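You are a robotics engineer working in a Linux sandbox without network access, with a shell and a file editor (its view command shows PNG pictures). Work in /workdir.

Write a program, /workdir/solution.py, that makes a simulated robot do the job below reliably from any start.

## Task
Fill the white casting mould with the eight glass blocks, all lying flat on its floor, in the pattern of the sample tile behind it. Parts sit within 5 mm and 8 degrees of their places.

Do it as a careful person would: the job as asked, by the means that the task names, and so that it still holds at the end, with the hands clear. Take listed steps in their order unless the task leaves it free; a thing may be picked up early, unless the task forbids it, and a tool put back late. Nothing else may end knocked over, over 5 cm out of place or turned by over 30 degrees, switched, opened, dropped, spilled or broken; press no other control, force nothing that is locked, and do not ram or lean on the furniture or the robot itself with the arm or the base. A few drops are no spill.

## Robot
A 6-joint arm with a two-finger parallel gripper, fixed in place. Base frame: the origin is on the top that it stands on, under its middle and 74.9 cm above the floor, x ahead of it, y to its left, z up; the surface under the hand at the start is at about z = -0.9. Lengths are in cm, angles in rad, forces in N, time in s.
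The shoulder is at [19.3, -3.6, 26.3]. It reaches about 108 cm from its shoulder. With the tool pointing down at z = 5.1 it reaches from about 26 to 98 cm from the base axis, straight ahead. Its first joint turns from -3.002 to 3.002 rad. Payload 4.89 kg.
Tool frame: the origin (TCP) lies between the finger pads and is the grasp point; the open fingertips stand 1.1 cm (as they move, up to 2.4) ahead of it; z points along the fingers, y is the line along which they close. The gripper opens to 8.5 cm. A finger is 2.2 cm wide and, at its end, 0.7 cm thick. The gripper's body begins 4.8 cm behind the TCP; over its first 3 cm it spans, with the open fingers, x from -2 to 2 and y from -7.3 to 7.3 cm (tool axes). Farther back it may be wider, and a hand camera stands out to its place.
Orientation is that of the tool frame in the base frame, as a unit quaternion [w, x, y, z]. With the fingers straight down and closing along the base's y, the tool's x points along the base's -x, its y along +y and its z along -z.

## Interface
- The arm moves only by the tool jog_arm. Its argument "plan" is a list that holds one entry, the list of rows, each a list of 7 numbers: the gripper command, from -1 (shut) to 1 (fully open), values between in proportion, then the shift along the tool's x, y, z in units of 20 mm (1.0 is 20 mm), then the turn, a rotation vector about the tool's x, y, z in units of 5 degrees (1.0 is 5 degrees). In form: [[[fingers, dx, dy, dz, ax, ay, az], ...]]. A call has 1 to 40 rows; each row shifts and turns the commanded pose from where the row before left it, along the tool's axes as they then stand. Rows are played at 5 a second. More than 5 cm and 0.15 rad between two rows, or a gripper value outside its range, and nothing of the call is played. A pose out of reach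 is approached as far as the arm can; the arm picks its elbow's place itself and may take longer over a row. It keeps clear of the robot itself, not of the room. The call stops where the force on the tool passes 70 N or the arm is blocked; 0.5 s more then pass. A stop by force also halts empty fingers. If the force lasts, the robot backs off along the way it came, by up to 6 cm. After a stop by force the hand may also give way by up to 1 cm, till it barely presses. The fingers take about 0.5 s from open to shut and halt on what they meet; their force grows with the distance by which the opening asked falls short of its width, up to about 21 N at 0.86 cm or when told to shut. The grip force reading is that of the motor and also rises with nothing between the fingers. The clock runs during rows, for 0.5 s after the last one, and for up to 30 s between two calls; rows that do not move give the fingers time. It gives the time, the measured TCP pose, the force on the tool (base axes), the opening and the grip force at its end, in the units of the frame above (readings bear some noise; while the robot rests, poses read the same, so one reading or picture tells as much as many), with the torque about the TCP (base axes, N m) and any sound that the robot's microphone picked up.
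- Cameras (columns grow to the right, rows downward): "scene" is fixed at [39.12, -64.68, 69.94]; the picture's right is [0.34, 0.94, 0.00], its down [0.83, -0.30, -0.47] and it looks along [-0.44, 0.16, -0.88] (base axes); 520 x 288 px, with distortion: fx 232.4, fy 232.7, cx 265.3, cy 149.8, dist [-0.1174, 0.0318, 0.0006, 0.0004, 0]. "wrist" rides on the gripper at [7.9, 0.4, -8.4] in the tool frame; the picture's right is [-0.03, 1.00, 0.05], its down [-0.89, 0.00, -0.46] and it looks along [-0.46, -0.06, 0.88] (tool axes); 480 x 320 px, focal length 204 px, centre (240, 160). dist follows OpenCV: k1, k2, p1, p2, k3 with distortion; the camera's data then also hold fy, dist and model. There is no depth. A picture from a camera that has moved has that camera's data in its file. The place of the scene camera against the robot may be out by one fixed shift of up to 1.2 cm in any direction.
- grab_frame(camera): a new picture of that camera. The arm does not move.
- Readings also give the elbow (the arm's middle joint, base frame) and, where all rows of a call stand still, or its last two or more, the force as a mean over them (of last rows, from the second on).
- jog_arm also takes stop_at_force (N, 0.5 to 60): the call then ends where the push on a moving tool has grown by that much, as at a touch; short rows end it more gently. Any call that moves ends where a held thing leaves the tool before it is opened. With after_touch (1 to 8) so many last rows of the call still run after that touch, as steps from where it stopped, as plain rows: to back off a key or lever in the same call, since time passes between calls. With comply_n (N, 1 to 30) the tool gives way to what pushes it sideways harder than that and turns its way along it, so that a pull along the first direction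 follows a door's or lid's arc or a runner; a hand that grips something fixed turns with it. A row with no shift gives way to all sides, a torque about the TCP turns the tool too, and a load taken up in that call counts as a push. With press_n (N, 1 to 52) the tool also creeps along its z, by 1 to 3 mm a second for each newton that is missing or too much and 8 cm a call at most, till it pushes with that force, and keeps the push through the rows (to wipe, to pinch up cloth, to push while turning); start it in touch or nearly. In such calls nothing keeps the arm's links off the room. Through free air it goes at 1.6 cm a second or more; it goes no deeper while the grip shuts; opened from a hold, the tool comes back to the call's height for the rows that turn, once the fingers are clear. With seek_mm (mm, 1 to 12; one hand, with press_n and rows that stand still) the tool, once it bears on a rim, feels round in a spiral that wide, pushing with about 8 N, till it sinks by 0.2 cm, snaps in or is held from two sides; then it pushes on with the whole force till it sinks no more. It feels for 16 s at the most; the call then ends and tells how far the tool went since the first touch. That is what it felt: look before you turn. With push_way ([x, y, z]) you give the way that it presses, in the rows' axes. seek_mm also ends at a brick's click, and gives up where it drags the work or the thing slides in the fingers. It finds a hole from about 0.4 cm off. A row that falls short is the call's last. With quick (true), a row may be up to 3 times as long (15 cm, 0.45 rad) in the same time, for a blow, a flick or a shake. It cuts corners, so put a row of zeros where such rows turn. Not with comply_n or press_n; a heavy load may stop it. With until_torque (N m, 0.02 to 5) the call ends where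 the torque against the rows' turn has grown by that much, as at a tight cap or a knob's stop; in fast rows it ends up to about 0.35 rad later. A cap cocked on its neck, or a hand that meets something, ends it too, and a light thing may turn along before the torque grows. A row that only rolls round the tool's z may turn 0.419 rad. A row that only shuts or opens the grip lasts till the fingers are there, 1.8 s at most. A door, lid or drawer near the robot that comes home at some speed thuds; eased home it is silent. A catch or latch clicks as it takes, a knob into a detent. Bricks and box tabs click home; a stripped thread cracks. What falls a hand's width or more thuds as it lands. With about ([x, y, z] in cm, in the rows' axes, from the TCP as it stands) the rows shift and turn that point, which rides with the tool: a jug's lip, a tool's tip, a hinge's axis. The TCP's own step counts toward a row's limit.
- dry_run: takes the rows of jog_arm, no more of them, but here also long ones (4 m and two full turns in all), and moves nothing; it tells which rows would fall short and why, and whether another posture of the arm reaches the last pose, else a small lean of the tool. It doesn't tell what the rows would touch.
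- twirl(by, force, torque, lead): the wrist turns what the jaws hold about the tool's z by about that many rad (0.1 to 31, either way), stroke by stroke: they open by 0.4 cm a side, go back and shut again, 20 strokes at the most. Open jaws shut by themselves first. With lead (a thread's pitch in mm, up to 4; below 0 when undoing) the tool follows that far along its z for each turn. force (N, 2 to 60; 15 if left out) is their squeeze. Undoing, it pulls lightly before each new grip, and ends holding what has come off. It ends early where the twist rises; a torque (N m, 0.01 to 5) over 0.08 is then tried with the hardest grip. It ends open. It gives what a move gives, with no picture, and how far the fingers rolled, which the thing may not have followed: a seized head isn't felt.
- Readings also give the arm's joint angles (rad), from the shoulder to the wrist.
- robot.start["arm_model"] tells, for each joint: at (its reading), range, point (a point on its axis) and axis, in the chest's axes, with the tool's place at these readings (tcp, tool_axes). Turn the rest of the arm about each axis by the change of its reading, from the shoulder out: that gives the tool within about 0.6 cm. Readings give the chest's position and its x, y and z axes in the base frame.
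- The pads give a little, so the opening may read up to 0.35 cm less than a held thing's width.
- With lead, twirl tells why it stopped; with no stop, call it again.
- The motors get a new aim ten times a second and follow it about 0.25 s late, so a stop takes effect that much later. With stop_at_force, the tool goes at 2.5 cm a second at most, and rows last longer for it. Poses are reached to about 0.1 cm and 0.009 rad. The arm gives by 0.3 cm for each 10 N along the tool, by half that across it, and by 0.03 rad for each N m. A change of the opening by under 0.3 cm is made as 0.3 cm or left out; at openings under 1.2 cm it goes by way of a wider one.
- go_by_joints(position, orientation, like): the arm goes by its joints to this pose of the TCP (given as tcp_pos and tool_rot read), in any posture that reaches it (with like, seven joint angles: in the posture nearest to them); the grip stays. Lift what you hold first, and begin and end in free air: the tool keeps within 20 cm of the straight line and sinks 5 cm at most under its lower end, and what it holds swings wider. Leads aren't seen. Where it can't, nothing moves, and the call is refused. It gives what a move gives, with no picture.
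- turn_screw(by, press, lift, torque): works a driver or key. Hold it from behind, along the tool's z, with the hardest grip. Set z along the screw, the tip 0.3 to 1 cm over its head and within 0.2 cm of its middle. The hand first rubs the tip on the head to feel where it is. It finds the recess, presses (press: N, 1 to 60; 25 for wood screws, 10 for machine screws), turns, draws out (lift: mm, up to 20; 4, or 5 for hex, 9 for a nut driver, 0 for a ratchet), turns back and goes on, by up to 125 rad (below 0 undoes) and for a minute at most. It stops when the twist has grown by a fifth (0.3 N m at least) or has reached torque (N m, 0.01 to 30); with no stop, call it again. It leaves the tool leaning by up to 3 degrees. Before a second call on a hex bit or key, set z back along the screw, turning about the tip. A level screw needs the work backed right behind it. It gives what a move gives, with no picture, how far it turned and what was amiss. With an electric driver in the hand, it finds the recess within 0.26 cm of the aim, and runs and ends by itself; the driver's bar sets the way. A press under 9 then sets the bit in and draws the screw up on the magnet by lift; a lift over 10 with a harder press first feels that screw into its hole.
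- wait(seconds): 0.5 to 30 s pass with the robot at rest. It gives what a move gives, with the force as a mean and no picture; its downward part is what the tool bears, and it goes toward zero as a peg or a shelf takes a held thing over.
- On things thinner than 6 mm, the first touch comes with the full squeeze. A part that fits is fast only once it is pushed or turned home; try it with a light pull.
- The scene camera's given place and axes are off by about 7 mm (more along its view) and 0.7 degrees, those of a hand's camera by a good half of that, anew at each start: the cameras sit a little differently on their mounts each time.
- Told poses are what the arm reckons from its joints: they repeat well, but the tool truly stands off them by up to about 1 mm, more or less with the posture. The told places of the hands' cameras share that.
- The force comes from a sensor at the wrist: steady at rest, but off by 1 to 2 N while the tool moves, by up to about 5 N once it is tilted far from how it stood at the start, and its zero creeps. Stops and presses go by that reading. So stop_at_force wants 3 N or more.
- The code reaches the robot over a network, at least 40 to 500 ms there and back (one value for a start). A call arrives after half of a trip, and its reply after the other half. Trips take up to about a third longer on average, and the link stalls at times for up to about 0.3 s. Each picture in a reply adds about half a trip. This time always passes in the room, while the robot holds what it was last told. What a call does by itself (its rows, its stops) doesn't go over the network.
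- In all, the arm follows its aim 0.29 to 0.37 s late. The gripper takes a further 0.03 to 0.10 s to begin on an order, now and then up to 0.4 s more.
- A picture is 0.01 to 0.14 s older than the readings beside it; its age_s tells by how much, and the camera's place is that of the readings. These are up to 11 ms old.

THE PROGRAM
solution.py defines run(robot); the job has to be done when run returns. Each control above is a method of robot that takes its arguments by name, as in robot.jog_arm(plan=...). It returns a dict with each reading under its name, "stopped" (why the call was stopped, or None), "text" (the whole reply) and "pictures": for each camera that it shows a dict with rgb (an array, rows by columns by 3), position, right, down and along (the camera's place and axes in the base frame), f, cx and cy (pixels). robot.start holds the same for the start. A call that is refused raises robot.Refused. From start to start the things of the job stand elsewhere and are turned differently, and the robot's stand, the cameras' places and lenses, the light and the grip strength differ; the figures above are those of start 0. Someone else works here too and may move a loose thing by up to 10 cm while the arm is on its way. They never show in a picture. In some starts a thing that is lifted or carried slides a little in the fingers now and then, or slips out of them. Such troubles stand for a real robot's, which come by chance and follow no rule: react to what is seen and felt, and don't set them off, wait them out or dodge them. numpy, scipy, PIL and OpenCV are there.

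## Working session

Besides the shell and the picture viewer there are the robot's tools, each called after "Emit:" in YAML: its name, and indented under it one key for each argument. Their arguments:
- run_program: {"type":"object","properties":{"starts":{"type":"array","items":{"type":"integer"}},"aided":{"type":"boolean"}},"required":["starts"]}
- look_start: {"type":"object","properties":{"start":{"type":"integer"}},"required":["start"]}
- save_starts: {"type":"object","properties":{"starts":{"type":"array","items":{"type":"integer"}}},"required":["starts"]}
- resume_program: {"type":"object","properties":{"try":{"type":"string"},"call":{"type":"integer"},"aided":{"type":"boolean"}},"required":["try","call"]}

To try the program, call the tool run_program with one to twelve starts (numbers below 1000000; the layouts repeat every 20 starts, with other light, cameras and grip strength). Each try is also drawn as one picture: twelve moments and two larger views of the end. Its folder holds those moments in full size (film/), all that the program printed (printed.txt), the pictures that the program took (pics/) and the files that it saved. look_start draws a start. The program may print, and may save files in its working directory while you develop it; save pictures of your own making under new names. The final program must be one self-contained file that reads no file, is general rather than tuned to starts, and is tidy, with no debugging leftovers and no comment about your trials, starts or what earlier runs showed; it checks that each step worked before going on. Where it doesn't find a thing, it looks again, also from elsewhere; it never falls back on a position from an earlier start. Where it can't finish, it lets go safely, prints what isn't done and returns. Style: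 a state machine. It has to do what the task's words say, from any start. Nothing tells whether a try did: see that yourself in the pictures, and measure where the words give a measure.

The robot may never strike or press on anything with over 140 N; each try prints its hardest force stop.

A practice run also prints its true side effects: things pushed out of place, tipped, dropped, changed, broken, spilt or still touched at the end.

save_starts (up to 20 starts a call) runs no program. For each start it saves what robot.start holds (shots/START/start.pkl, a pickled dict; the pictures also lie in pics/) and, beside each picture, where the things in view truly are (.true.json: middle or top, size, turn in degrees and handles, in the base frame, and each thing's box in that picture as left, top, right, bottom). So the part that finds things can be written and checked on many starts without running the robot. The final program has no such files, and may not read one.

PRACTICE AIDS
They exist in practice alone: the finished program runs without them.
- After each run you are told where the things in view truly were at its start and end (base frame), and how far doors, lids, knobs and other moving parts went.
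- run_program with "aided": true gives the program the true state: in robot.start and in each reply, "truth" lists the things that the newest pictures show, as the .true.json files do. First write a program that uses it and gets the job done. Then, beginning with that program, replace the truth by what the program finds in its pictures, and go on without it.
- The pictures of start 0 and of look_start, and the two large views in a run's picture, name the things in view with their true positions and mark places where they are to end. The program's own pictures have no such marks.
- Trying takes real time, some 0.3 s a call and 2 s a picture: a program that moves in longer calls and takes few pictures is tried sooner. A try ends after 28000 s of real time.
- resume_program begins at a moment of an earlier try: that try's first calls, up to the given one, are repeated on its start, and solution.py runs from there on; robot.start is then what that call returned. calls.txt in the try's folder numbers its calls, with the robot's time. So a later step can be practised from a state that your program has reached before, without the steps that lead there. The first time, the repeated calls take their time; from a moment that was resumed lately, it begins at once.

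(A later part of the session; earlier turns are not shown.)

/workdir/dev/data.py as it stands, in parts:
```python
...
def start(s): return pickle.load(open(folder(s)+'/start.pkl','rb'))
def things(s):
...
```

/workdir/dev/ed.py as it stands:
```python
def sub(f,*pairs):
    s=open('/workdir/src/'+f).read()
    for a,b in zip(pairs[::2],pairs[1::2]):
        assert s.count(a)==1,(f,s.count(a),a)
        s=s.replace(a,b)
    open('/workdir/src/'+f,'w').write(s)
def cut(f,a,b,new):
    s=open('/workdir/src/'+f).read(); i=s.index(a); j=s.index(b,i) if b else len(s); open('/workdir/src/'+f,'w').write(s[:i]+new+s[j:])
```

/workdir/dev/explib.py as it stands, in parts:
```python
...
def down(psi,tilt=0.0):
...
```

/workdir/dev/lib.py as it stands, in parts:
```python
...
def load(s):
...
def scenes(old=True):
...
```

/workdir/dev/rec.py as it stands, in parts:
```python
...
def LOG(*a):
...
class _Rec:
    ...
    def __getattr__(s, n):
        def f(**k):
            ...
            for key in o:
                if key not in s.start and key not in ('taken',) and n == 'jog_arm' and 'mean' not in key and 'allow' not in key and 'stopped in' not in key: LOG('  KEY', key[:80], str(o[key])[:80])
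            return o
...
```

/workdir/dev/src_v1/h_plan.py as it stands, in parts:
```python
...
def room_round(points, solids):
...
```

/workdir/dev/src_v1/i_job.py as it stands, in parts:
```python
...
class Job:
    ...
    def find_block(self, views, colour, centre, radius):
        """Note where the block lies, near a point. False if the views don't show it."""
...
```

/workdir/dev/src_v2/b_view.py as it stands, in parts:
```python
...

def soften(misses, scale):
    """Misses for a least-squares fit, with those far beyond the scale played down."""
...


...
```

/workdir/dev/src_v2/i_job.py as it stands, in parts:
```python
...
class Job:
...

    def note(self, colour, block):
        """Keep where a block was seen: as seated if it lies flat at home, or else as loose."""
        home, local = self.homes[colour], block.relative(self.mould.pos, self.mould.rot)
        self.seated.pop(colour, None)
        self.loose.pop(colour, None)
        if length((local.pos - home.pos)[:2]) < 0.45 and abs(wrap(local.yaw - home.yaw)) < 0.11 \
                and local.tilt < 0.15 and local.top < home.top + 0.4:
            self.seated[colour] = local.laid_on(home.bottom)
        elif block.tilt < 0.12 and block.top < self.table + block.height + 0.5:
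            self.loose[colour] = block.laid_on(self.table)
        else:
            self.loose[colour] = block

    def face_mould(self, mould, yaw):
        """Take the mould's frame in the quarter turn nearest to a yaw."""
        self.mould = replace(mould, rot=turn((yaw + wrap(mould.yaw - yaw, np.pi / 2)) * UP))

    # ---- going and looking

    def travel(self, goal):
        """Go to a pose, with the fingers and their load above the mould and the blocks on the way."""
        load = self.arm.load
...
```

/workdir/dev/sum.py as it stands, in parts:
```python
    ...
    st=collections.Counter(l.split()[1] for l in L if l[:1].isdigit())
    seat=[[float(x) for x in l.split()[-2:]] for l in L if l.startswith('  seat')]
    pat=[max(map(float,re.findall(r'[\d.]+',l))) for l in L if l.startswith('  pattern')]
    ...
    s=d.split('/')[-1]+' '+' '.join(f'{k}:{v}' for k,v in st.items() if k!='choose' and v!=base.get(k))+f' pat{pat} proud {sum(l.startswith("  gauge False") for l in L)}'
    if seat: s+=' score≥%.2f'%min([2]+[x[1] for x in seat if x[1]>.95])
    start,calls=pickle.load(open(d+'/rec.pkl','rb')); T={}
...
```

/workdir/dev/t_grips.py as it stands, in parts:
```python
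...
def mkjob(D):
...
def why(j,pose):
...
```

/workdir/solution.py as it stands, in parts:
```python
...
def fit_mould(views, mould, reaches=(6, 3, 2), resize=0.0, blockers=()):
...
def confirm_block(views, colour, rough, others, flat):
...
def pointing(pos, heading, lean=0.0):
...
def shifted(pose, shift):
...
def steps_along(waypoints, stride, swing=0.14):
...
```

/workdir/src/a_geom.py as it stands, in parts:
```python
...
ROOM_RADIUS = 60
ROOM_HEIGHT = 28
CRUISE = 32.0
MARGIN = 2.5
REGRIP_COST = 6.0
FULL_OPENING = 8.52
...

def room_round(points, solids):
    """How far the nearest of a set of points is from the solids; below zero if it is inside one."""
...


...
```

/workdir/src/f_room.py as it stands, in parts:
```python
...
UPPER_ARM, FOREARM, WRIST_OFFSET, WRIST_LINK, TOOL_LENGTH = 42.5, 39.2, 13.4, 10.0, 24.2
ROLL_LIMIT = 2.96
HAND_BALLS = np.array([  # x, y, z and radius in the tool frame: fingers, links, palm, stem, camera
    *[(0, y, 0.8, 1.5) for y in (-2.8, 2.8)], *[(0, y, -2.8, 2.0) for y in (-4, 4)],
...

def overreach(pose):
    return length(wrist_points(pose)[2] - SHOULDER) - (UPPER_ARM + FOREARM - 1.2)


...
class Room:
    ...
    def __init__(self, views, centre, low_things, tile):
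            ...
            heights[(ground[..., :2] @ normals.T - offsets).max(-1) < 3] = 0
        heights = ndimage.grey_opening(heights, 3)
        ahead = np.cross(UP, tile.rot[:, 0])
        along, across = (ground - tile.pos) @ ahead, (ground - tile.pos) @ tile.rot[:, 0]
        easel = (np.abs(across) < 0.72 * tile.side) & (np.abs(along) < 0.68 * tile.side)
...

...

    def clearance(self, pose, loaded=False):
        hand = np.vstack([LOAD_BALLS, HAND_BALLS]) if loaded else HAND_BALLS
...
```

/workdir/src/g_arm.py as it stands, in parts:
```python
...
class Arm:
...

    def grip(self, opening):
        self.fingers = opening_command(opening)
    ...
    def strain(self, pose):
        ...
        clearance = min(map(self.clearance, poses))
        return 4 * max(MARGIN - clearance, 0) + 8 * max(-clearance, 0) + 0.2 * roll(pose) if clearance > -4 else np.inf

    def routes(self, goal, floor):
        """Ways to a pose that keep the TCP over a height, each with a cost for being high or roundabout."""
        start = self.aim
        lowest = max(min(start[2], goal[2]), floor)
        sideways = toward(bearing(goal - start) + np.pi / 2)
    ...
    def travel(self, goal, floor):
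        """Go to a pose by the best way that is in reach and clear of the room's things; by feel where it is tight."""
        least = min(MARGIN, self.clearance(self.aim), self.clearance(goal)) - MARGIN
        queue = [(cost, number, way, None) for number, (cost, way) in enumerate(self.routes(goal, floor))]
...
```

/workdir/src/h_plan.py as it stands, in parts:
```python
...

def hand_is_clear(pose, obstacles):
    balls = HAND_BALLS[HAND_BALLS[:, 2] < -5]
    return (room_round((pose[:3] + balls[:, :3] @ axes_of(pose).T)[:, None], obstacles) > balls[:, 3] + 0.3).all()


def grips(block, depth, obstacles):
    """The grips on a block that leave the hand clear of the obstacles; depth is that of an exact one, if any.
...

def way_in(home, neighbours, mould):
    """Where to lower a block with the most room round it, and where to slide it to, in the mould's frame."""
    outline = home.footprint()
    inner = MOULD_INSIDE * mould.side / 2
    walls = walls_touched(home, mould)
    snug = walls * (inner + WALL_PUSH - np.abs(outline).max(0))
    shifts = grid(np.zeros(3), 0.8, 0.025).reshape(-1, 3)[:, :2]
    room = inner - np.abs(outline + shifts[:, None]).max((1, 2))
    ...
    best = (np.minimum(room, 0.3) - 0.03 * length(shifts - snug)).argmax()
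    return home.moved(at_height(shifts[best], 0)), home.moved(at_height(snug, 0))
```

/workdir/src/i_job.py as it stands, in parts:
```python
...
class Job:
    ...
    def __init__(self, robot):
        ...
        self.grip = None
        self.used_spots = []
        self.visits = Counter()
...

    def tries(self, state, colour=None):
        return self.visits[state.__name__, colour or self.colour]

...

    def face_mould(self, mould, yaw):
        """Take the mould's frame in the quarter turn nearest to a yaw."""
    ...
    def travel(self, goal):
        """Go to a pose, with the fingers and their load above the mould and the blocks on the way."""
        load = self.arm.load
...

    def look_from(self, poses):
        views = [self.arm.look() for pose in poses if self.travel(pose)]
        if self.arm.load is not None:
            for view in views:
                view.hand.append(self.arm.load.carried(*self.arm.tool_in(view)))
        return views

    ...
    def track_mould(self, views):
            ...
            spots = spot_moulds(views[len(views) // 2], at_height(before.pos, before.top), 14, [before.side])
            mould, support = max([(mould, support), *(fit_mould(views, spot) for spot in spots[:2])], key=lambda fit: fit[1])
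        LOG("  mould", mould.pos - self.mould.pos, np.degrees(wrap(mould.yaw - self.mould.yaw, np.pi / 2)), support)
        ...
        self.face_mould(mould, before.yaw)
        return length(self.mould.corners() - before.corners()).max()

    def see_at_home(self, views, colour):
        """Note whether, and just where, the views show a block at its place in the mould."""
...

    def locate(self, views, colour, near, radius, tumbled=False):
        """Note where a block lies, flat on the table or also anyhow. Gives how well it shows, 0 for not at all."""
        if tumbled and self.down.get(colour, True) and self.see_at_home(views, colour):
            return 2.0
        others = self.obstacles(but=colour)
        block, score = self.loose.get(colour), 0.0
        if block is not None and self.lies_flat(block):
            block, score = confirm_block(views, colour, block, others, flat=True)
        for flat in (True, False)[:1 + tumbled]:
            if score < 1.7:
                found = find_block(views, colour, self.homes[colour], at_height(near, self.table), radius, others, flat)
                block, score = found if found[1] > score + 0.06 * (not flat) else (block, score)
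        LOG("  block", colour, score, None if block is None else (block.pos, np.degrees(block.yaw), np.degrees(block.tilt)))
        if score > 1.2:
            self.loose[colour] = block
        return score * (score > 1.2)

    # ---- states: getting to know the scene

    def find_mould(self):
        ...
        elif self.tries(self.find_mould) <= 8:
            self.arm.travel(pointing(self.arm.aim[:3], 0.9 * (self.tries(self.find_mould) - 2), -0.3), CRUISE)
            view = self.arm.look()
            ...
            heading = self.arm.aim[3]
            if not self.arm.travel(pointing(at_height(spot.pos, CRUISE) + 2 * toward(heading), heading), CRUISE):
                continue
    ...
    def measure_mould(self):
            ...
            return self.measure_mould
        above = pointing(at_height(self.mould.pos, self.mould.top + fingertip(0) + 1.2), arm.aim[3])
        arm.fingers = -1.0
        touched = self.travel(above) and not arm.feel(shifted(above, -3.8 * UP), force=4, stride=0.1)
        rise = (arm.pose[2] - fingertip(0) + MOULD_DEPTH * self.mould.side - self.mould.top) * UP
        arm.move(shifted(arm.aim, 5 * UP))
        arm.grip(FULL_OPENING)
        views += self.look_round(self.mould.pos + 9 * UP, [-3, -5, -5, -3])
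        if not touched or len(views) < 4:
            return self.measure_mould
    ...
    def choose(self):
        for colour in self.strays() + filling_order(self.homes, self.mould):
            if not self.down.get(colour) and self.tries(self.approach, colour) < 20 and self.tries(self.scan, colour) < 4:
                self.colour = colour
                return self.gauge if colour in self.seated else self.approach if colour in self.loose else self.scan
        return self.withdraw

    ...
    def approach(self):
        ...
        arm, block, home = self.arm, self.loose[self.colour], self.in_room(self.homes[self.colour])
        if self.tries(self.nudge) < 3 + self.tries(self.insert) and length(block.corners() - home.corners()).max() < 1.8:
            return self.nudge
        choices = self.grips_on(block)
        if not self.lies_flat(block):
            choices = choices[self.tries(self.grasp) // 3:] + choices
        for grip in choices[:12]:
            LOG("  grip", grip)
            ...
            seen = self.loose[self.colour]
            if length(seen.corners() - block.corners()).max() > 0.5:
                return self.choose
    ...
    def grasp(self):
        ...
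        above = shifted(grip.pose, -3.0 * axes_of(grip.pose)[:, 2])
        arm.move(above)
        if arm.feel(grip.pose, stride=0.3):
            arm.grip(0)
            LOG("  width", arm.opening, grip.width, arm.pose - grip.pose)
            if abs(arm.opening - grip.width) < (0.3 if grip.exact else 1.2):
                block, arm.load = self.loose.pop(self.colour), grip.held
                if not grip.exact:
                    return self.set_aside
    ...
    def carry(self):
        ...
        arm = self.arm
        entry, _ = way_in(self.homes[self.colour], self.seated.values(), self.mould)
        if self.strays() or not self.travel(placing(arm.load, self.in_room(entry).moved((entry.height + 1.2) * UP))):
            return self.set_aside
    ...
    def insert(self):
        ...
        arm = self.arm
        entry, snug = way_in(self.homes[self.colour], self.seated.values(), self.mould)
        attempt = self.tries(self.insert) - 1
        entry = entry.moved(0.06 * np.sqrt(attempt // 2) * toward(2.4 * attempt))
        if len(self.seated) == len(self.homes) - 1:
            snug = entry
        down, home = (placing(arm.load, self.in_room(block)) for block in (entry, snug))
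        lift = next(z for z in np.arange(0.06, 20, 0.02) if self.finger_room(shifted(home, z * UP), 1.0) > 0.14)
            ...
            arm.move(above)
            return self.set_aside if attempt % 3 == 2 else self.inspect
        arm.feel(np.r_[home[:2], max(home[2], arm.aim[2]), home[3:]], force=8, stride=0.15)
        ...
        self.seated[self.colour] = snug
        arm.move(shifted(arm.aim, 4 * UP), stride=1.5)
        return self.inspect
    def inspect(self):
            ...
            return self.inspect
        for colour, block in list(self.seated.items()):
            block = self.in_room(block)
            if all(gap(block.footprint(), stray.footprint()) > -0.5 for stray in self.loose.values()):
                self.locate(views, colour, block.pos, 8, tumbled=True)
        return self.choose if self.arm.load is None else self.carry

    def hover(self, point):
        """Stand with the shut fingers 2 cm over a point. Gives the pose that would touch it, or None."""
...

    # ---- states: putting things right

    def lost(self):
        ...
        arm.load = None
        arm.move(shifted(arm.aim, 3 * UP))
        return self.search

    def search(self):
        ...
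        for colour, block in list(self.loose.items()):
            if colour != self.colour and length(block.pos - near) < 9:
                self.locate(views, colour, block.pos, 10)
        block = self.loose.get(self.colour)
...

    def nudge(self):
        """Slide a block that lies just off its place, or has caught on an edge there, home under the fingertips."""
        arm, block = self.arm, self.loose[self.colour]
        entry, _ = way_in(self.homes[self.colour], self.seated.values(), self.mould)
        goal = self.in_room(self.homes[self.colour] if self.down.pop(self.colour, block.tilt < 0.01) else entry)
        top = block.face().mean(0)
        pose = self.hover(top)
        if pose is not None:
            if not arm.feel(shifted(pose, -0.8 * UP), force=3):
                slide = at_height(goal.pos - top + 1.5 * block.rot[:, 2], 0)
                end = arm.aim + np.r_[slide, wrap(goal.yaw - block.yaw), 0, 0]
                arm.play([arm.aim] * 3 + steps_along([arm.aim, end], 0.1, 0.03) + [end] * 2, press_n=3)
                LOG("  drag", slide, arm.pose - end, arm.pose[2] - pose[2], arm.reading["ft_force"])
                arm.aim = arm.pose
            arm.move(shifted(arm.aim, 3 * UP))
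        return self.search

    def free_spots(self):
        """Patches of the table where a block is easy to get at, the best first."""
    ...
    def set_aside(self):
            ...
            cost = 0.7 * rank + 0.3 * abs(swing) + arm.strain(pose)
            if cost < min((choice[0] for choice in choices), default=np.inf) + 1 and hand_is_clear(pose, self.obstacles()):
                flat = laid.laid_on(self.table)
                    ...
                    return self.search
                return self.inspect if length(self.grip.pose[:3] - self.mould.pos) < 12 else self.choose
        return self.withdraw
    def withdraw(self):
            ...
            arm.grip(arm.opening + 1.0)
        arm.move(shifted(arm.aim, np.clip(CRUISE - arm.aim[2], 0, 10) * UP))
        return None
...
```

```bash
cd /workdir/dev; cat > e_tmp.py <<'E'
from ed import *
sub('a_geom.py','ROOM_HEIGHT = 28\n','ROOM_HEIGHT = 28\nSTAND_RADIUS = 44\nSTAND_HEIGHT = 14\n')
sub('f_room.py','''        heights = ndimage.grey_opening(heights, 3)
''','''        heights = ndimage.grey_opening(heights, 3)
        heights = np.where(length(ground[..., :2]) < STAND_RADIUS, np.minimum(heights, STAND_HEIGHT), heights)
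''')
cut('f_room.py','    def clearance(self',None,'''    def clearance(self, pose, loaded):
        """The room round the hand and the wrist. Want of it counts double for the wrist, which feels nothing."""
        balls = np.vstack([LOAD_BALLS, HAND_BALLS]) if loaded else HAND_BALLS
        hand = (self.free(pose[:3] + balls[:, :3] @ axes_of(pose).T) - balls[:, 3]).min()
        joints = wrist_points(pose)
        if joints[:, 2].min() < self.ground[0, 0, 2] + WRIST_FLOOR:
            return -np.inf
        forearm = joints[2] + 10 * unit(SHOULDER + 10 * UP - joints[2])
        wrist = self.free(np.vstack([joints, (joints[1:] + joints[:-1]) / 2, forearm])).min() - WRIST_RADIUS
        return min(hand, wrist, 2 * wrist)

''')
sub('f_room.py','ROLL_LIMIT = 2.96\n','WRIST_RADIUS, WRIST_FLOOR = 5.5, 13.0\nROLL_LIMIT = 2.96\n')
sub('g_arm.py','min(MARGIN, self.clearance(self.aim), self.clearance(goal)) - MARGIN','max(min(MARGIN, self.clearance(self.aim), self.clearance(goal)), -9) - MARGIN',
'if clearance > -4 else np.inf','if clearance > -9 else np.inf')
E
python e_tmp.py; cd ..; python - <<'E'
import sys; sys.path.insert(0,'dev')
import data, numpy as np
print(sorted((round(float(np.hypot(*t['centre'][:2]))),t['name'][:8],t['size'][2]) for s in range(20) for t in data.things(s) if t['size'][2]>13)[:6])
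E
python dev/t_grips.py
```

```text
[(56, 'kitchen ', 23.0), (61, 'small sp', 21.2), (66, 'leaflet', 27.1), (69, 'kitchen ', 23.0), (70, 'sample b', 15.9), (72, 'sample b', 16.9)]
20 28 28.72613215446472 [('ok>roll roll>ok', 7), ('reach>ok reach>roll', 5), ('reach>ok reach>ok', 4), ('wrist>ok wrist>roll', 3), ('hand>ok hand>ok', 3), ('hand>ok ok>roll', 2), ('hand>ok roll>roll', 2), ('hand>ok hand>roll', 1), ('wrist>ok wrist>ok', 1)]
[('15', 'bla', 12, np.True_), ('15', 'ora', 31, False), ('10', 'bla', 18, np.True_), ('11', 'ora', 17, False), ('11', 'yel', 16, np.True_)]
```

```bash
cd /workdir/dev; cat > e_tmp.py <<'E'
from ed import *
sub('f_room.py','''        if joints[:, 2].min() < self.ground[0, 0, 2] + WRIST_FLOOR:
            return -np.inf
''','','WRIST_RADIUS, WRIST_FLOOR = 5.5, 13.0\n','WRIST_RADIUS = 5.5\n',
'''def overreach(''','''def bulk(pose):
    """Middles and radii of balls that enclose the hand behind the fingers, and the wrist with its caps."""
    balls = HAND_BALLS[HAND_BALLS[:, 2] < -5]
    return np.vstack([pose[:3] + balls[:, :3] @ axes_of(pose).T, wrist_points(pose)]), np.r_[balls[:, 3] + 0.3, [8.0] * 3]


def overreach(''')
cut('h_plan.py','def hand_is_clear','def grips(','''def hand_is_clear(pose, obstacles):
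    middles, radii = bulk(pose)
    return (room_round(middles[:, None], obstacles) > radii).all()


''')
sub('g_arm.py','''    def routes(self''','''    def hanging(self, pose):
        """How far the fingers, their load, the camera or the wrist hang below the TCP at a pose."""
        middles, radii = bulk(pose)
        ahead = pose[2] - 2.6 if self.load is None else self.load.carried(pose[:3], axes_of(pose)).bottom
        return pose[2] - min(ahead, *(middles[:, 2] - radii))

    def routes(self''',
'keep the TCP over a height','stay over a height',
'lowest = max(min(start[2], goal[2]), floor)','lowest = max(min(start[2], goal[2]), floor + max(map(self.hanging, np.linspace(start, goal, 7))))')
cut('i_job.py','        """Go to a pose, with the fingers and their load','    def look_from','''        """Go to a pose, passing over the mould and the blocks."""
        return self.arm.travel(goal, max(thing.top for thing in self.obstacles()) + 1.2)

''')
sub('i_job.py','-0.3), CRUISE)','-0.3), ROOM_HEIGHT)','heading), CRUISE):','heading), ROOM_HEIGHT):',
'hand_is_clear(pose, self.obstacles())','hand_is_clear(pose, [table_solid(self.table), *self.obstacles()])')
E
python e_tmp.py; cd ..; python dev/t_grips.py; cat > dev/t.py <<'E'
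from t_grips import *
for name,D in scenes(False):
    for nm,col in (('15','orange'),('11','orange'),('11','yellow'),('10','black')):
        if name!='013_start'+nm: continue
        j=mkjob(D); j.colour=col
        for g in j.grips_on(j.loose[col])[:3]: print(nm,col,g.pose,round(g.cost,1),round(j.arm.clearance(g.pose),1),why(j,g.pose))
E
python dev/t.py; grep -B9 -m1 DRY runs/014_start0/log.txt | cut -c1-120; grep -A12 -m1 DRY runs/014_start0/log.txt | tail -5 | cut -c1-120
```

```text
20 28 31.142205238342285 [('ok>roll roll>ok', 7), ('reach>ok reach>roll', 5), ('reach>ok reach>ok', 4), ('wrist>ok wrist>roll', 3), ('hand>ok hand>ok', 3), ('hand>ok ok>roll', 2), ('hand>ok roll>roll', 2), ('hand>ok hand>roll', 1), ('wrist>ok wrist>ok', 1)]
[('15', 'bla', 12, np.True_), ('15', 'ora', 31, False), ('10', 'bla', 18, np.True_), ('11', 'ora', 17, False), ('11', 'yel', 16, np.True_)]
15 orange [ 16.38 -98.1    2.58  -1.71   0.    -0.52] 31.1 -0.8 wrist
15 orange [ 15.6  -97.85   2.5   -4.26   0.     0.7 ] 46.4 -1.9 wrist
15 orange [ 16.07 -98.11   2.58  -1.41  -0.    -0.52] 53.5 -2.9 wrist
10 black [ 71.88 -10.29   2.27  -0.23   0.     0.  ] 17.6 -0.6 hand
10 black [ 71.88 -10.29   1.46  -0.53   0.     0.  ] 18.5 0.1 hand
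10 black [ 71.63 -10.14   1.45  -0.53   0.    -0.17] 19.3 0.1 hand
11 orange [ 37.33 -93.11   2.38  -1.01   0.    -0.35] 16.9 0.4 hand
11 orange [ 37.33 -93.11   2.38  -4.15  -0.     0.35] 17.3 0.4 hand
11 orange [ 37.52 -93.03   2.38  -1.31   0.    -0.35] 20.9 0.1 hand
11 yellow [ 41.98 -59.24   2.92  -1.22   0.     0.  ] 17.5 -0.6 hand
11 yellow [ 40.97 -57.92   1.93  -4.06  -0.     0.87] 17.8 1.3 ok
11 yellow [ 41.81 -59.02   2.13  -0.92  -0.    -0.17] 18.2 0.4 hand
251.00 choose purple   #218
251.00 approach purple   #218
  grip ([ 14.63 -61.9    3.46  -1.57   0.21   0.  ] 3.66 4.36 False 15.71)
254.30 grasp purple   #222
  width 3.88 3.66 [ 0.02  0.02  0.06 -0.    0.    0.  ]
260.50 set_aside purple   #225
  aside 0.37 [  4.62 -56.51   2.34  -1.57  -0.     1.05] 0.52
  STOP stopped in row 18: the force on the tool changed by as much  (-0.20 0.40 2.10)
272.20 search purple   #230
  DRY would fall short: row 4, 5 (row 4: the arm would meet the robot's body; short by 0.6 cm and 0.07 rad; no clear pos
  seat purple [-0.13  0.55  0.  ] 0.85 0.77
  block purple 1.77 ([  4.75 -54.64   0.13] -11.86 0.00) TRUE [5.0, -54.5, 0.1] -13 0
278.00 choose purple   #244
278.00 approach purple   #244
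  grip ([  4.16 -54.38   2.58  -0.21   0.     0.  ] 3.46 5.26 True 0.33)
```

```bash
cd /workdir; grep -h -E "seat green|nudge|drag|block green" runs/014_start7/log.txt | cut -c1-140 | head -14;  grep -h -E "seat green|nudge|drag|block green" runs/014_start5/log.txt | cut -c1-140 | head -7; python - <<'E'
import glob,re,numpy as np,collections
np.set_printoptions(precision=2,suppress=True)
D=collections.defaultdict(list)
for f in glob.glob('runs/013*/log.txt'):
    for l in open(f):
        if l.startswith('  seat'): D[l.split()[1]].append([float(x) for x in re.findall(r'-?\d+\.?\d*',l)])
for c,v in D.items():
    v=np.array(v)[:,[0,1,3,4]]; print(c,v.mean(0),v.min(0),v.max(0))
E
```

```text
  block green 1.82 ([  9.7  -49.28   0.82] -34.27 0.00) TRUE [9.5, -49.3, 0.1] -34 0
  block green 1.92 ([  9.76 -49.3    0.11] -33.53 0.00) TRUE [9.5, -49.3, 0.1] -34 0
  block green 1.94 ([ 15.67 -52.43   0.11] -79.77 0.00) TRUE [15.5, -52.2, 0.1] -79 0
  seat green [-0.09  0.13  0.  ] -0.05 1.15
  block green 1.79 ([ 27.16 -63.16   1.42] -84.96 0.00) TRUE [27.0, -62.9, 1.4] -84 0
551.80 nudge green   #410
  drag [-0.95 -0.04  0.  ] [ 0.01 -0.01 -0.02  0.   -0.   -0.  ] -0.01 (1.40 0.00 2.70)
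  seat green [-0.    0.08 -0.  ] 1.22 1.66
  seat green [-0.01  0.1  -0.  ] 0.73 1.78
576.00 nudge teal   #433
  drag [-0.13 -0.43  0.  ] [ 0.1   0.1  -0.02 -0.   -0.    0.  ] -0.00 (2.30 0.70 3.50)
  seat green [-0.03  0.11 -0.  ] 1.06 1.78
  seat green [ 0.   0.1 -0. ] 0.66 1.73
  seat green [-0.01  0.09 -0.  ] 0.88 1.73
  block green 1.79 ([  7.48 -41.19  -0.1 ] -177.81 0.00) TRUE [7.7, -41.1, 0.1] -178 0
  block green 1.82 ([  7.51 -41.23   0.04] -177.91 0.00) TRUE [7.7, -41.1, 0.1] -178 0
  block green 1.74 ([  4.67 -58.91   0.04] -177.54 0.00) TRUE [5.0, -58.8, 0.1] -177 0
  seat green [-0.33 -0.05  0.  ] 1.41 0.88
  block green 1.70 ([ 19.87 -57.99   1.42] -98.41 0.00) TRUE [19.8, -57.6, 1.5] -99 0
538.70 nudge green   #422
  drag [-1.39 -0.06  0.  ] [-0.03  0.02  0.   -0.    0.   -0.  ] 0.00 (1.10 -0.50 3.10)
red [ 0.02  0.16 -0.18  1.8 ] [-0.12  0.09 -0.87  1.67] [0.14 0.23 0.49 1.92]
teal [ 0.02 -0.14 -0.    1.73] [-0.14 -0.17 -1.02  0.04] [0.15 0.12 4.37 1.93]
purple [-0.09  0.16  0.81  1.78] [-0.18 -0.09 -1.12  1.58] [0.25 0.31 4.43 1.86]
black [ 0.11  0.17 -0.66  1.68] [-0.12  0.07 -2.35  1.52] [0.18 0.25 2.43 1.91]
green [ 0.07 -0.13 -0.42  1.75] [-0.1  -0.18 -2.79  1.61] [0.22 0.04 1.22 1.87]
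blue [-0.18 -0.14  0.11  1.84] [-0.23 -0.17 -0.46  1.74] [-0.1  -0.12  1.34  1.89]
orange [-0.03 -0.02 -0.11  1.68] [-0.18 -0.33 -1.77  0.65] [0.24 0.11 1.22 1.92]
yellow [ 0.01  0.06 -0.15  1.85] [-0.05 -0.05 -0.52  1.79] [0.09 0.14 0.55 1.9 ]
```

```bash
cd /workdir/dev; cat > e_tmp.py <<'E'
from ed import *
cut('i_job.py','    def see_at_home','    # ---- states: getting to know','''    def locate(self, views, colour, near, radius, tumbled=False):
        """Note where a block lies, flat on the table or also anyhow. Gives how well it shows, 0 for not at all."""
        home, others = self.homes[colour], self.obstacles(but=colour)
        finds = [(None, 1.2)]
        if tumbled and self.down.get(colour, True):
            block, score = confirm_block(views, colour, self.in_room(self.seated.get(colour, home)), others, flat=True)
            finds.append((block, score + 0.22 * (score > 1.15)))
        if colour in self.loose and self.lies_flat(self.loose[colour]):
            finds.append(confirm_block(views, colour, self.loose[colour], others, flat=True))
        for flat in (True, False)[:1 + tumbled]:
            if best_of(finds)[1] < 1.7:
                finds.append(find_block(views, colour, home, at_height(near, self.table), radius, others, flat))
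        block, score = best_of(finds)
        if colour not in self.seated or len(finds) > 2: LOG("  block", colour, score, None if block is None else (block.pos, np.degrees(block.yaw), np.degrees(block.tilt)))
        self.note(colour, block)
        return 0.0 if block is None else score

''')
sub('b_view.py','def soften(','''def best_of(fits):
    """Of pairs of a thing and its score, the one that scores highest."""
    return max(fits, key=lambda fit: fit[1])


def soften(''')
sub('h_plan.py','''def way_in(home, neighbours, mould):
    """Where to lower a block with the most room round it, and where to slide it to, in the mould's frame."""
    outline = home.footprint()
    inner = MOULD_INSIDE * mould.side / 2
    walls = walls_touched(home, mould)
    snug = walls * (inner + WALL_PUSH - np.abs(outline).max(0))
''','''def against_walls(home, mould):
    """The block moved out against its walls, which leaves the most room for the others."""
    play = MOULD_INSIDE * mould.side / 2 + WALL_PUSH - np.abs(home.footprint()).max(0)
    return home.moved(at_height(walls_touched(home, mould) * play, 0))


def way_in(home, neighbours, mould):
    """Where near its home a block can be lowered with the most room round it, in the mould's frame."""
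    outline = home.footprint()
    inner = MOULD_INSIDE * mould.side / 2
    snug = (against_walls(home, mould).pos - home.pos)[:2]
''','    return home.moved(at_height(shifts[best], 0)), home.moved(at_height(snug, 0))','    return home.moved(at_height(shifts[best], 0))')
sub('a_geom.py','def room_round(','''def apart(first, second):
    """How far a solid's corners move, at most, between two of its poses."""
    return length(first.corners() - second.corners()).max()


def room_round(''')
sub('i_job.py','''    def face_mould(''','''    def note(self, colour, block):
        """Keep where a block was seen: as seated if it lies flat at home, or else as loose."""
        self.seated.pop(colour, None)
        if block is not None:
            home, local = self.homes[colour], block.relative(self.mould.pos, self.mould.rot)
            self.loose[colour] = block
            if self.down.get(colour, True) and length(local.pos - home.pos) < 0.46 \\
                    and length(turn_vector(local.rot @ home.rot.T)) < 0.12:
                self.seated[colour] = local.laid_on(home.bottom)
                del self.loose[colour]
        if self.down.get(colour) and colour not in self.seated:
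            del self.down[colour]

    def slot(self):
        """Where to lower the block, and where to slide it to, in the mould's frame."""
        home = self.homes[self.colour]
        neighbours = [block for colour, block in self.seated.items() if colour != self.colour]
        entry = way_in(home, neighbours, self.mould)
        return entry, entry if len(neighbours) == len(self.homes) - 1 else against_walls(home, self.mould)

    def face_mould(''',
'''max([(mould, support), *(fit_mould(views, spot) for spot in spots[:2])], key=lambda fit: fit[1])''','''best_of([(mould, support), *(fit_mould(views, spot) for spot in spots[:2])])''',
'length(self.mould.corners() - before.corners()).max()','apart(self.mould, before)',
'length(block.corners() - home.corners()).max() < 1.8','apart(block, home) < 1.8',
'length(seen.corners() - block.corners()).max() > 0.5','apart(seen, block) > 0.5',
'''        for colour in self.strays() + filling_order(self.homes, self.mould):
            if not self.down.get(colour) and self.tries(self.approach, colour) < 20 and self.tries(self.scan, colour) < 4:
                self.colour = colour
                return self.gauge if colour in self.seated else self.approach if colour in self.loose else self.scan
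''','''        """Take the first block that still needs work: strays first, and then in the order of filling."""
        for self.colour in self.strays() + filling_order(self.homes, self.mould):
            if self.colour not in self.seated:
                if self.tries(self.approach) < 20 and self.tries(self.scan) < 5:
                    return self.approach if self.colour in self.loose else self.scan
            elif self.colour not in self.down:
                return self.gauge
            elif len(self.seated) < len(self.homes) and self.tries(self.nudge) < 2:
                if apart(self.seated[self.colour], self.slot()[1]) > 0.4:
                    return self.nudge
''',
'''    def tries(self, state, colour=None):
        return self.visits[state.__name__, colour or self.colour]''','''    def tries(self, state):
        """How often a state has been entered for the present block."""
        return self.visits[state.__name__, self.colour]''',
'''        if not self.lies_flat(block):
            choices = choices[self.tries(self.grasp) // 3:] + choices
        for grip in choices[:12]:''','''        for grip in (choices[2 * max(self.misses - 1, 0):] + choices)[:24]:''',
'''        self.used_spots = []''','''        self.misses = 0         # grasps that have failed in a row
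        self.used_spots = []''',
'''                block, arm.load = self.loose.pop(self.colour), grip.held
''','''                block, arm.load, self.misses = self.loose.pop(self.colour), grip.held, 0
''',
'''        arm.move(above)
        return self.search
''','''        arm.move(above)
        self.misses += 1
        return self.search
''',
'''        entry, _ = way_in(self.homes[self.colour], self.seated.values(), self.mould)
        if self.strays()''','''        entry, _ = self.slot()
        if self.strays()''',
'''        entry, snug = way_in(self.homes[self.colour], self.seated.values(), self.mould)
        attempt = self.tries(self.insert) - 1
        entry = entry.moved(0.06 * np.sqrt(attempt // 2) * toward(2.4 * attempt))
        if len(self.seated) == len(self.homes) - 1:
            snug = entry
''','''        entry, snug = self.slot()
        attempt = (self.tries(self.insert) - 1) % len(SIDESTEPS)
        entry = entry.moved(at_height(SIDESTEPS[attempt], 0))
''',
'self.set_aside if attempt % 3 == 2 else self.inspect','self.set_aside if attempt == len(SIDESTEPS) - 1 else self.carry',
'''        for colour, block in list(self.seated.items()):
''','''        if self.arm.load is not None:
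            return self.carry
        for colour, block in list(self.seated.items()):
''',
'''        return self.choose if self.arm.load is None else self.carry
''','''        LOG("  seats", [(c[:3], b.pos[:2] - self.homes[c].pos[:2]) for c, b in self.seated.items()])
        return self.choose
''',
'length(block.pos - near) < 9:\n                self.locate(views, colour, block.pos, 10)','length(block.pos - near) < 16:\n                self.locate(views, colour, near, 10)',
'''return self.inspect if length(self.grip.pose[:3] - self.mould.pos) < 12 else self.choose''','''disturbed = self.tries(self.insert) or length(self.grip.pose[:3] - self.mould.pos) < 12
                return self.inspect if disturbed else self.choose''')
sub('a_geom.py','SKEWS =','SIDESTEPS = ((0, 0), (0.1, 0.1), (-0.1, -0.1), (0.1, -0.1), (-0.1, 0.1))\nSKEWS =')
cut('i_job.py','    def hover(','    # ---- states: putting things right','''    def touch(self, point, depth):
        """Lower the shut fingers onto a point, or up to a depth below it. Gives the height of the touch, if any."""
        arm = self.arm
        poses = {swing: pointing(point + fingertip(0) * UP, arm.aim[3] + swing) for swing in np.arange(-3, 3.5, 0.5)}
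        pose = poses[min(poses, key=lambda swing: abs(swing) + arm.strain(poses[swing]))]
        arm.fingers = -1.0
        if not self.travel(shifted(pose, 2.2 * UP)) or arm.feel(shifted(pose, -depth * UP), force=3.5, stride=0.12):
            return np.nan
        return arm.pose[2] - fingertip(0)

    def gauge(self):
        """Feel the block's top, which tells whether it is down on the mould's floor."""
        block = self.in_room(self.seated[self.colour])
        top = self.touch(at_height(block.pos, block.top), 0.7)
        self.arm.rise(2)
        self.down[self.colour] = abs(top - block.top) < 0.25
        LOG("  gauge", self.down[self.colour], top - block.top)
        if self.down[self.colour]:
            return self.choose
        self.loose[self.colour] = self.in_room(self.seated.pop(self.colour))
        return self.search

''')
cut('i_job.py','    def nudge(','    def free_spots','''    def nudge(self):
        """Slide a block that lies just off its place, or has caught on an edge there, home under the fingertips."""
        arm = self.arm
        block = self.loose.get(self.colour) or self.in_room(self.seated.pop(self.colour))
        entry, snug = self.slot()
        goal = self.in_room(snug if self.down.pop(self.colour, block.tilt < 0.01) else entry)
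        self.loose[self.colour] = block
        if np.isfinite(self.touch(block.face().mean(0), 0.9)):
            slide = at_height(goal.pos - block.pos + 0.4 * block.rot[:, 2], 0)
            arm.drag(arm.aim + np.r_[slide, wrap(goal.yaw - block.yaw), 0, 0])
            LOG("  drag", slide, arm.reading["ft_force"])
        arm.rise(3)
        return self.search

''')
sub('g_arm.py','''    def grip(self''','''    def rise(self, height, stride=3.0):
        return self.move(shifted(self.aim, height * UP), stride=stride)

    def drag(self, goal):
        """Move slowly while pressing lightly on what the fingers touch."""
        self.play([self.aim] * 3 + steps_along([self.aim, goal], 0.1, 0.03) + [goal] * 2, press_n=3)
        self.aim = self.pose

    def grip(self''')
sub('i_job.py','''        above = pointing(at_height(self.mould.pos, self.mould.top + fingertip(0) + 1.2), arm.aim[3])
        arm.fingers = -1.0
        touched = self.travel(above) and not arm.feel(shifted(above, -3.8 * UP), force=4, stride=0.1)
        rise = (arm.pose[2] - fingertip(0) + MOULD_DEPTH * self.mould.side - self.mould.top) * UP
        arm.move(shifted(arm.aim, 5 * UP))
''','''        floor = self.mould.top - MOULD_DEPTH * self.mould.side
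        rise = (self.touch(at_height(self.mould.pos, floor), 1.6) - floor) * UP
        arm.rise(5)
''','if not touched or len(views) < 4','if np.isnan(rise[2]) or len(views) < 4',
'arm.move(shifted(arm.aim, 4 * UP), stride=1.5)','arm.rise(4, stride=1.5)',
'        arm.move(shifted(arm.aim, 3 * UP))\n','        arm.rise(3)\n',
'arm.move(shifted(arm.aim, np.clip(CRUISE - arm.aim[2], 0, 10) * UP))','arm.rise(np.clip(CRUISE - arm.aim[2], 0, 15))')
s=open('rec.py').read().replace("and 'stopped in' not in key","and 'stopped in' not in key and 'so far' not in key"); open('rec.py','w').write(s)
s=open('sum.py').read()
s=s.replace("""[[float(x) for x in l.split()[-2:]] for l in L if l.startswith('  seat')]""","""[float(l.split()[-1]) for l in L if l.startswith('  gauge T')]""").replace("""' score≥%.2f'%min([2]+[x[1] for x in seat if x[1]>.95])""","""' gauge %.2f..%.2f'%(min(seat),max(seat))+' KEY'*any(l.startswith('  KEY') for l in L)""")
open('sum.py','w').write(s)
E
python e_tmp.py; cd ..; dev/build.sh dev/sab.py; python -m pyflakes solution.py 2>&1 | head
```

```text
1787 solution.py
python3.13: No module named pyflakes
```

Emit:
run_program:
  starts: [21,22,23,28,29,35]
  aided: true

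```text
start 21: the program ran to its end; ended at 1391 s after 1042 calls; force stops 0; side effects: none; picture: runs/015_start21/film.png
truly, at the start (base frame, cm): casting mould middle [39.8, -50.4, 1.1], turned 48.0 degrees; blue glass block middle [29.2, -25.5, 1.0], turned 28.0 degrees; teal glass block middle [54.8, -63.6, 1.0], turned 76.0 degrees; green glass block middle [20.1, -33.5, 1.0], turned -74.0 degrees; orange glass block middle [52.4, -76.2, 1.0], turned 25.0 degrees; yellow glass block middle [37.9, -29.8, 1.0], turned -71.0 degrees; purple glass block middle [26.7, -64.9, 1.0], turned 105.0 degrees; red glass block middle [46.7, -64.9, 1.0], turned -158.0 degrees; black glass block middle [44.4, -23.4, 1.0], turned -175.0 degrees; clay pot middle [27.5, -7.5, 2.3], turned -85.0 degrees; pen pot middle [58.3, -11.2, 4.9], turned 77.0 degrees; sample board middle [64.1, -45.2, 8.5], turned -57.0 degrees; blue glass puck middle [41.5, 1.4, 0.9], turned -47.0 degrees
truly, at the end (base frame, cm): casting mould middle [39.9, -50.1, 1.1], turned 47.0 degrees; blue glass block middle [34.2, -50.6, 2.4], turned -43.0 degrees; teal glass block middle [36.8, -53.0, 2.4], turned -43.0 degrees; green glass block middle [40.0, -55.8, 2.4], turned -43.0 degrees; orange glass block middle [38.2, -48.3, 2.4], turned -43.0 degrees; yellow glass block middle [41.9, -51.6, 2.4], turned -43.0 degrees; purple glass block middle [40.0, -44.3, 2.4], turned -42.0 degrees; red glass block middle [42.9, -47.0, 2.4], turned -43.0 degrees; black glass block middle [49.7, -62.1, 1.0], turned -62.0 degrees; sample board middle [64.1, -45.2, 8.5], turned -57.0 degrees; kitchen roll middle [29.0, -81.8, 11.4], turned -35.0 degrees
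Not done; not in place: black

start 22: the program ran to its end; ended at 1302 s after 897 calls; force stops 0; side effects: none; picture: runs/015_start22/film.png
truly, at the start (base frame, cm): casting mould middle [48.5, -35.9, 0.2], turned -72.0 degrees; blue glass block middle [39.1, -9.9, 0.1], turned -11.0 degrees; teal glass block middle [65.5, -48.7, 0.1], turned 81.0 degrees; green glass block middle [43.9, -22.2, 0.1], turned -7.0 degrees; orange glass block middle [71.2, -58.5, 0.1], turned 10.0 degrees; yellow glass block middle [57.9, -21.2, 0.1], turned 128.0 degrees; purple glass block middle [48.8, -53.0, 0.1], turned -64.0 degrees; red glass block middle [67.5, -31.9, 0.1], turned 96.0 degrees; black glass block middle [57.2, -8.8, 0.1], turned 177.0 degrees
truly, at the end (base frame, cm): casting mould middle [54.2, -34.7, 0.2], turned -76.0 degrees; blue glass block middle [49.5, -32.3, 1.4], turned -76.0 degrees; teal glass block middle [50.4, -35.5, 1.4], turned -76.0 degrees; green glass block middle [51.2, -39.1, 1.4], turned -76.0 degrees; orange glass block middle [53.5, -32.3, 1.4], turned -76.0 degrees; yellow glass block middle [54.7, -36.7, 1.4], turned -76.0 degrees; purple glass block middle [57.0, -30.3, 1.4], turned -75.0 degrees; red glass block middle [58.1, -33.7, 1.4], turned -76.0 degrees; black glass block middle [59.0, -37.3, 1.4], turned -76.0 degrees; sample board middle [72.8, -15.9, 7.1], turned -65.0 degrees
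All eight blocks lie in the mould.

start 23: the program ran to its end; ended at 886 s after 561 calls; force stops 0; side effects: none; picture: runs/015_start23/film.png
truly, at the start (base frame, cm): casting mould middle [67.6, -18.4, 0.9], turned -28.0 degrees; blue glass block middle [42.7, -4.0, 0.8], turned 10.0 degrees; teal glass block middle [89.5, -17.0, 0.8], turned 102.0 degrees; green glass block middle [56.1, -26.4, 0.8], turned -46.0 degrees; orange glass block middle [96.2, -27.7, 0.8], turned -75.0 degrees; yellow glass block middle [54.8, -4.9, 0.8], turned -3.0 degrees; purple glass block middle [78.9, -36.9, 0.8], turned -81.0 degrees; red glass block middle [81.3, -21.5, 0.8], turned -85.0 degrees; black glass block middle [50.1, 5.3, 0.8], turned -150.0 degrees; sample board middle [77.9, 1.3, 8.8], turned -18.0 degrees; clay pot middle [32.9, 7.6, 2.0], turned -39.0 degrees; blue glass puck middle [38.3, 24.2, 0.4], turned -38.0 degrees; pen pot middle [61.7, 31.4, 4.1], turned -177.0 degrees; support bar middle [26.3, 19.0, 0.2], turned 66.0 degrees
truly, at the end (base frame, cm): casting mould middle [67.6, -18.5, 0.9], turned -28.0 degrees; blue glass block middle [61.8, -20.6, 2.3], turned -28.0 degrees; teal glass block middle [65.2, -22.4, 2.3], turned -28.0 degrees; green glass block middle [69.0, -24.5, 2.3], turned -28.0 degrees; orange glass block middle [65.2, -17.3, 2.3], turned -28.0 degrees; yellow glass block middle [69.8, -19.8, 2.3], turned -28.0 degrees; purple glass block middle [65.8, -12.6, 2.3], turned -29.0 degrees; red glass block middle [69.5, -14.5, 2.3], turned -27.0 degrees; black glass block middle [73.5, -16.4, 2.3], turned -28.0 degrees; sample board middle [77.9, 1.3, 8.8], turned -18.0 degrees; kitchen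 roll middle [87.6, -51.9, 11.1], turned -111.0 degrees
All eight blocks lie in the mould.

start 28: the program ran to its end; ended at 1004 s after 814 calls; force stops 0; side effects: none; picture: runs/015_start28/film.png
truly, at the start (base frame, cm): casting mould middle [39.2, -50.8, 1.2], turned -77.0 degrees; blue glass block middle [45.5, -18.2, 1.1], turned -79.0 degrees; teal glass block middle [55.6, -67.3, 1.1], turned 11.0 degrees; green glass block middle [31.0, -36.0, 1.1], turned 48.0 degrees; orange glass block middle [63.7, -72.9, 1.1], turned -77.0 degrees; yellow glass block middle [42.1, -33.0, 1.1], turned -62.0 degrees; purple glass block middle [32.6, -69.3, 1.1], turned -35.0 degrees; red glass block middle [45.9, -68.6, 1.1], turned -71.0 degrees; black glass block middle [40.8, -23.1, 1.1], turned -150.0 degrees
truly, at the end (base frame, cm): casting mould middle [39.2, -50.8, 1.2], turned -77.0 degrees; blue glass block middle [34.0, -48.0, 2.5], turned -77.0 degrees; teal glass block middle [34.8, -51.5, 2.5], turned -77.0 degrees; green glass block middle [35.8, -55.7, 2.5], turned -77.0 degrees; orange glass block middle [38.5, -48.1, 2.5], turned -77.0 degrees; yellow glass block middle [39.7, -53.1, 2.5], turned -77.0 degrees; purple glass block middle [42.5, -45.8, 2.5], turned -77.0 degrees; red glass block middle [43.5, -49.7, 2.5], turned -77.0 degrees; black glass block middle [44.4, -53.8, 2.5], turned -77.0 degrees; sample board middle [59.6, -41.4, 8.8], turned -82.0 degrees
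All eight blocks lie in the mould.

start 29: the program ran to its end; ended at 1026 s after 853 calls; force stops 0; side effects: none; picture: runs/015_start29/film.png
truly, at the start (base frame, cm): casting mould middle [34.1, -58.6, 1.2], turned -97.0 degrees; blue glass block middle [37.3, -31.1, 1.1], turned -38.0 degrees; teal glass block middle [55.0, -71.1, 1.1], turned -116.0 degrees; green glass block middle [22.1, -50.5, 1.1], turned -70.0 degrees; orange glass block middle [42.3, -82.1, 1.1], turned -11.0 degrees; yellow glass block middle [35.0, -42.4, 1.1], turned -28.0 degrees; purple glass block middle [32.5, -78.9, 1.1], turned -121.0 degrees; red glass block middle [41.7, -73.2, 1.1], turned -66.0 degrees; black glass block middle [47.9, -38.6, 1.1], turned -127.0 degrees; sample board middle [54.9, -54.0, 9.1], turned -99.0 degrees; pen pot middle [63.1, -23.7, 5.0], turned 90.0 degrees; clay pot middle [28.1, -17.5, 2.5], turned -115.0 degrees; blue glass puck middle [40.2, -10.7, 0.9], turned -65.0 degrees
truly, at the end (base frame, cm): casting mould middle [34.1, -58.6, 1.2], turned -97.0 degrees; blue glass block middle [30.1, -54.0, 2.6], turned -97.0 degrees; teal glass block middle [29.6, -58.0, 2.6], turned -98.0 degrees; green glass block middle [29.1, -62.1, 2.6], turned -97.0 degrees; orange glass block middle [34.5, -55.8, 2.6], turned -98.0 degrees; yellow glass block middle [33.9, -60.9, 2.6], turned -97.0 degrees; purple glass block middle [39.1, -55.0, 2.6], turned -97.0 degrees; red glass block middle [38.6, -59.1, 2.6], turned -97.0 degrees; black glass block middle [38.1, -63.3, 2.6], turned -97.0 degrees; sample board middle [54.9, -54.0, 9.1], turned -99.0 degrees; powder stock jar middle [20.0, -91.5, 5.7], turned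 -134.0 degrees
All eight blocks lie in the mould.

start 35: the program ran to its end; ended at 80 s after 78 calls; force stops 0; side effects: none; picture: runs/015_start35/film.png
truly, at the start (base frame, cm): casting mould middle [18.1, -64.7, 0.9], turned -68.0 degrees; blue glass block middle [23.2, -36.3, 0.8], turned -37.0 degrees; teal glass block middle [39.3, -83.1, 0.8], turned 53.0 degrees; green glass block middle [22.1, -45.8, 0.8], turned 5.0 degrees; orange glass block middle [16.0, -99.2, 0.8], turned -81.0 degrees; yellow glass block middle [28.9, -48.6, 0.8], turned -76.0 degrees; purple glass block middle [13.0, -80.4, 0.8], turned 147.0 degrees; red glass block middle [26.9, -83.2, 0.8], turned 88.0 degrees; black glass block middle [50.0, -51.5, 0.8], turned 163.0 degrees; pen pot middle [58.9, -39.9, 4.7], turned 91.0 degrees; blue glass puck middle [38.7, -18.8, 0.7], turned -92.0 degrees; clay pot middle [26.0, -18.8, 2.1], turned -85.0 degrees; sample board middle [42.4, -66.3, 7.9], turned -66.0 degrees; support bar middle [27.4, -8.5, 0.5], turned -3.0 degrees; support bar middle [29.0, -3.4, 0.5], turned -2.0 degrees
truly, at the end (base frame, cm): casting mould middle [18.1, -64.7, 0.9], turned -68.0 degrees; blue glass block middle [23.2, -36.3, 0.8], turned -37.0 degrees; teal glass block middle [39.3, -83.1, 0.8], turned 53.0 degrees; green glass block middle [22.1, -45.8, 0.8], turned 5.0 degrees; yellow glass block middle [28.9, -48.6, 0.8], turned -76.0 degrees; purple glass block middle [13.0, -80.4, 0.8], turned 147.0 degrees; black glass block middle [50.0, -51.5, 0.8], turned 163.0 degrees; sample board middle [42.4, -66.3, 7.9], turned -66.0 degrees; kitchen roll middle [-1.4, -86.8, 11.3], turned -35.0 degrees
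truly, parts that move: small spray bottle trigger turns from 0 (shut) to 20 (open) degrees: -0 at the start, -0 to -0 on the way, -0 at the end
Not done; not in place: red, orange, yellow, green, teal, blue, purple, black
```

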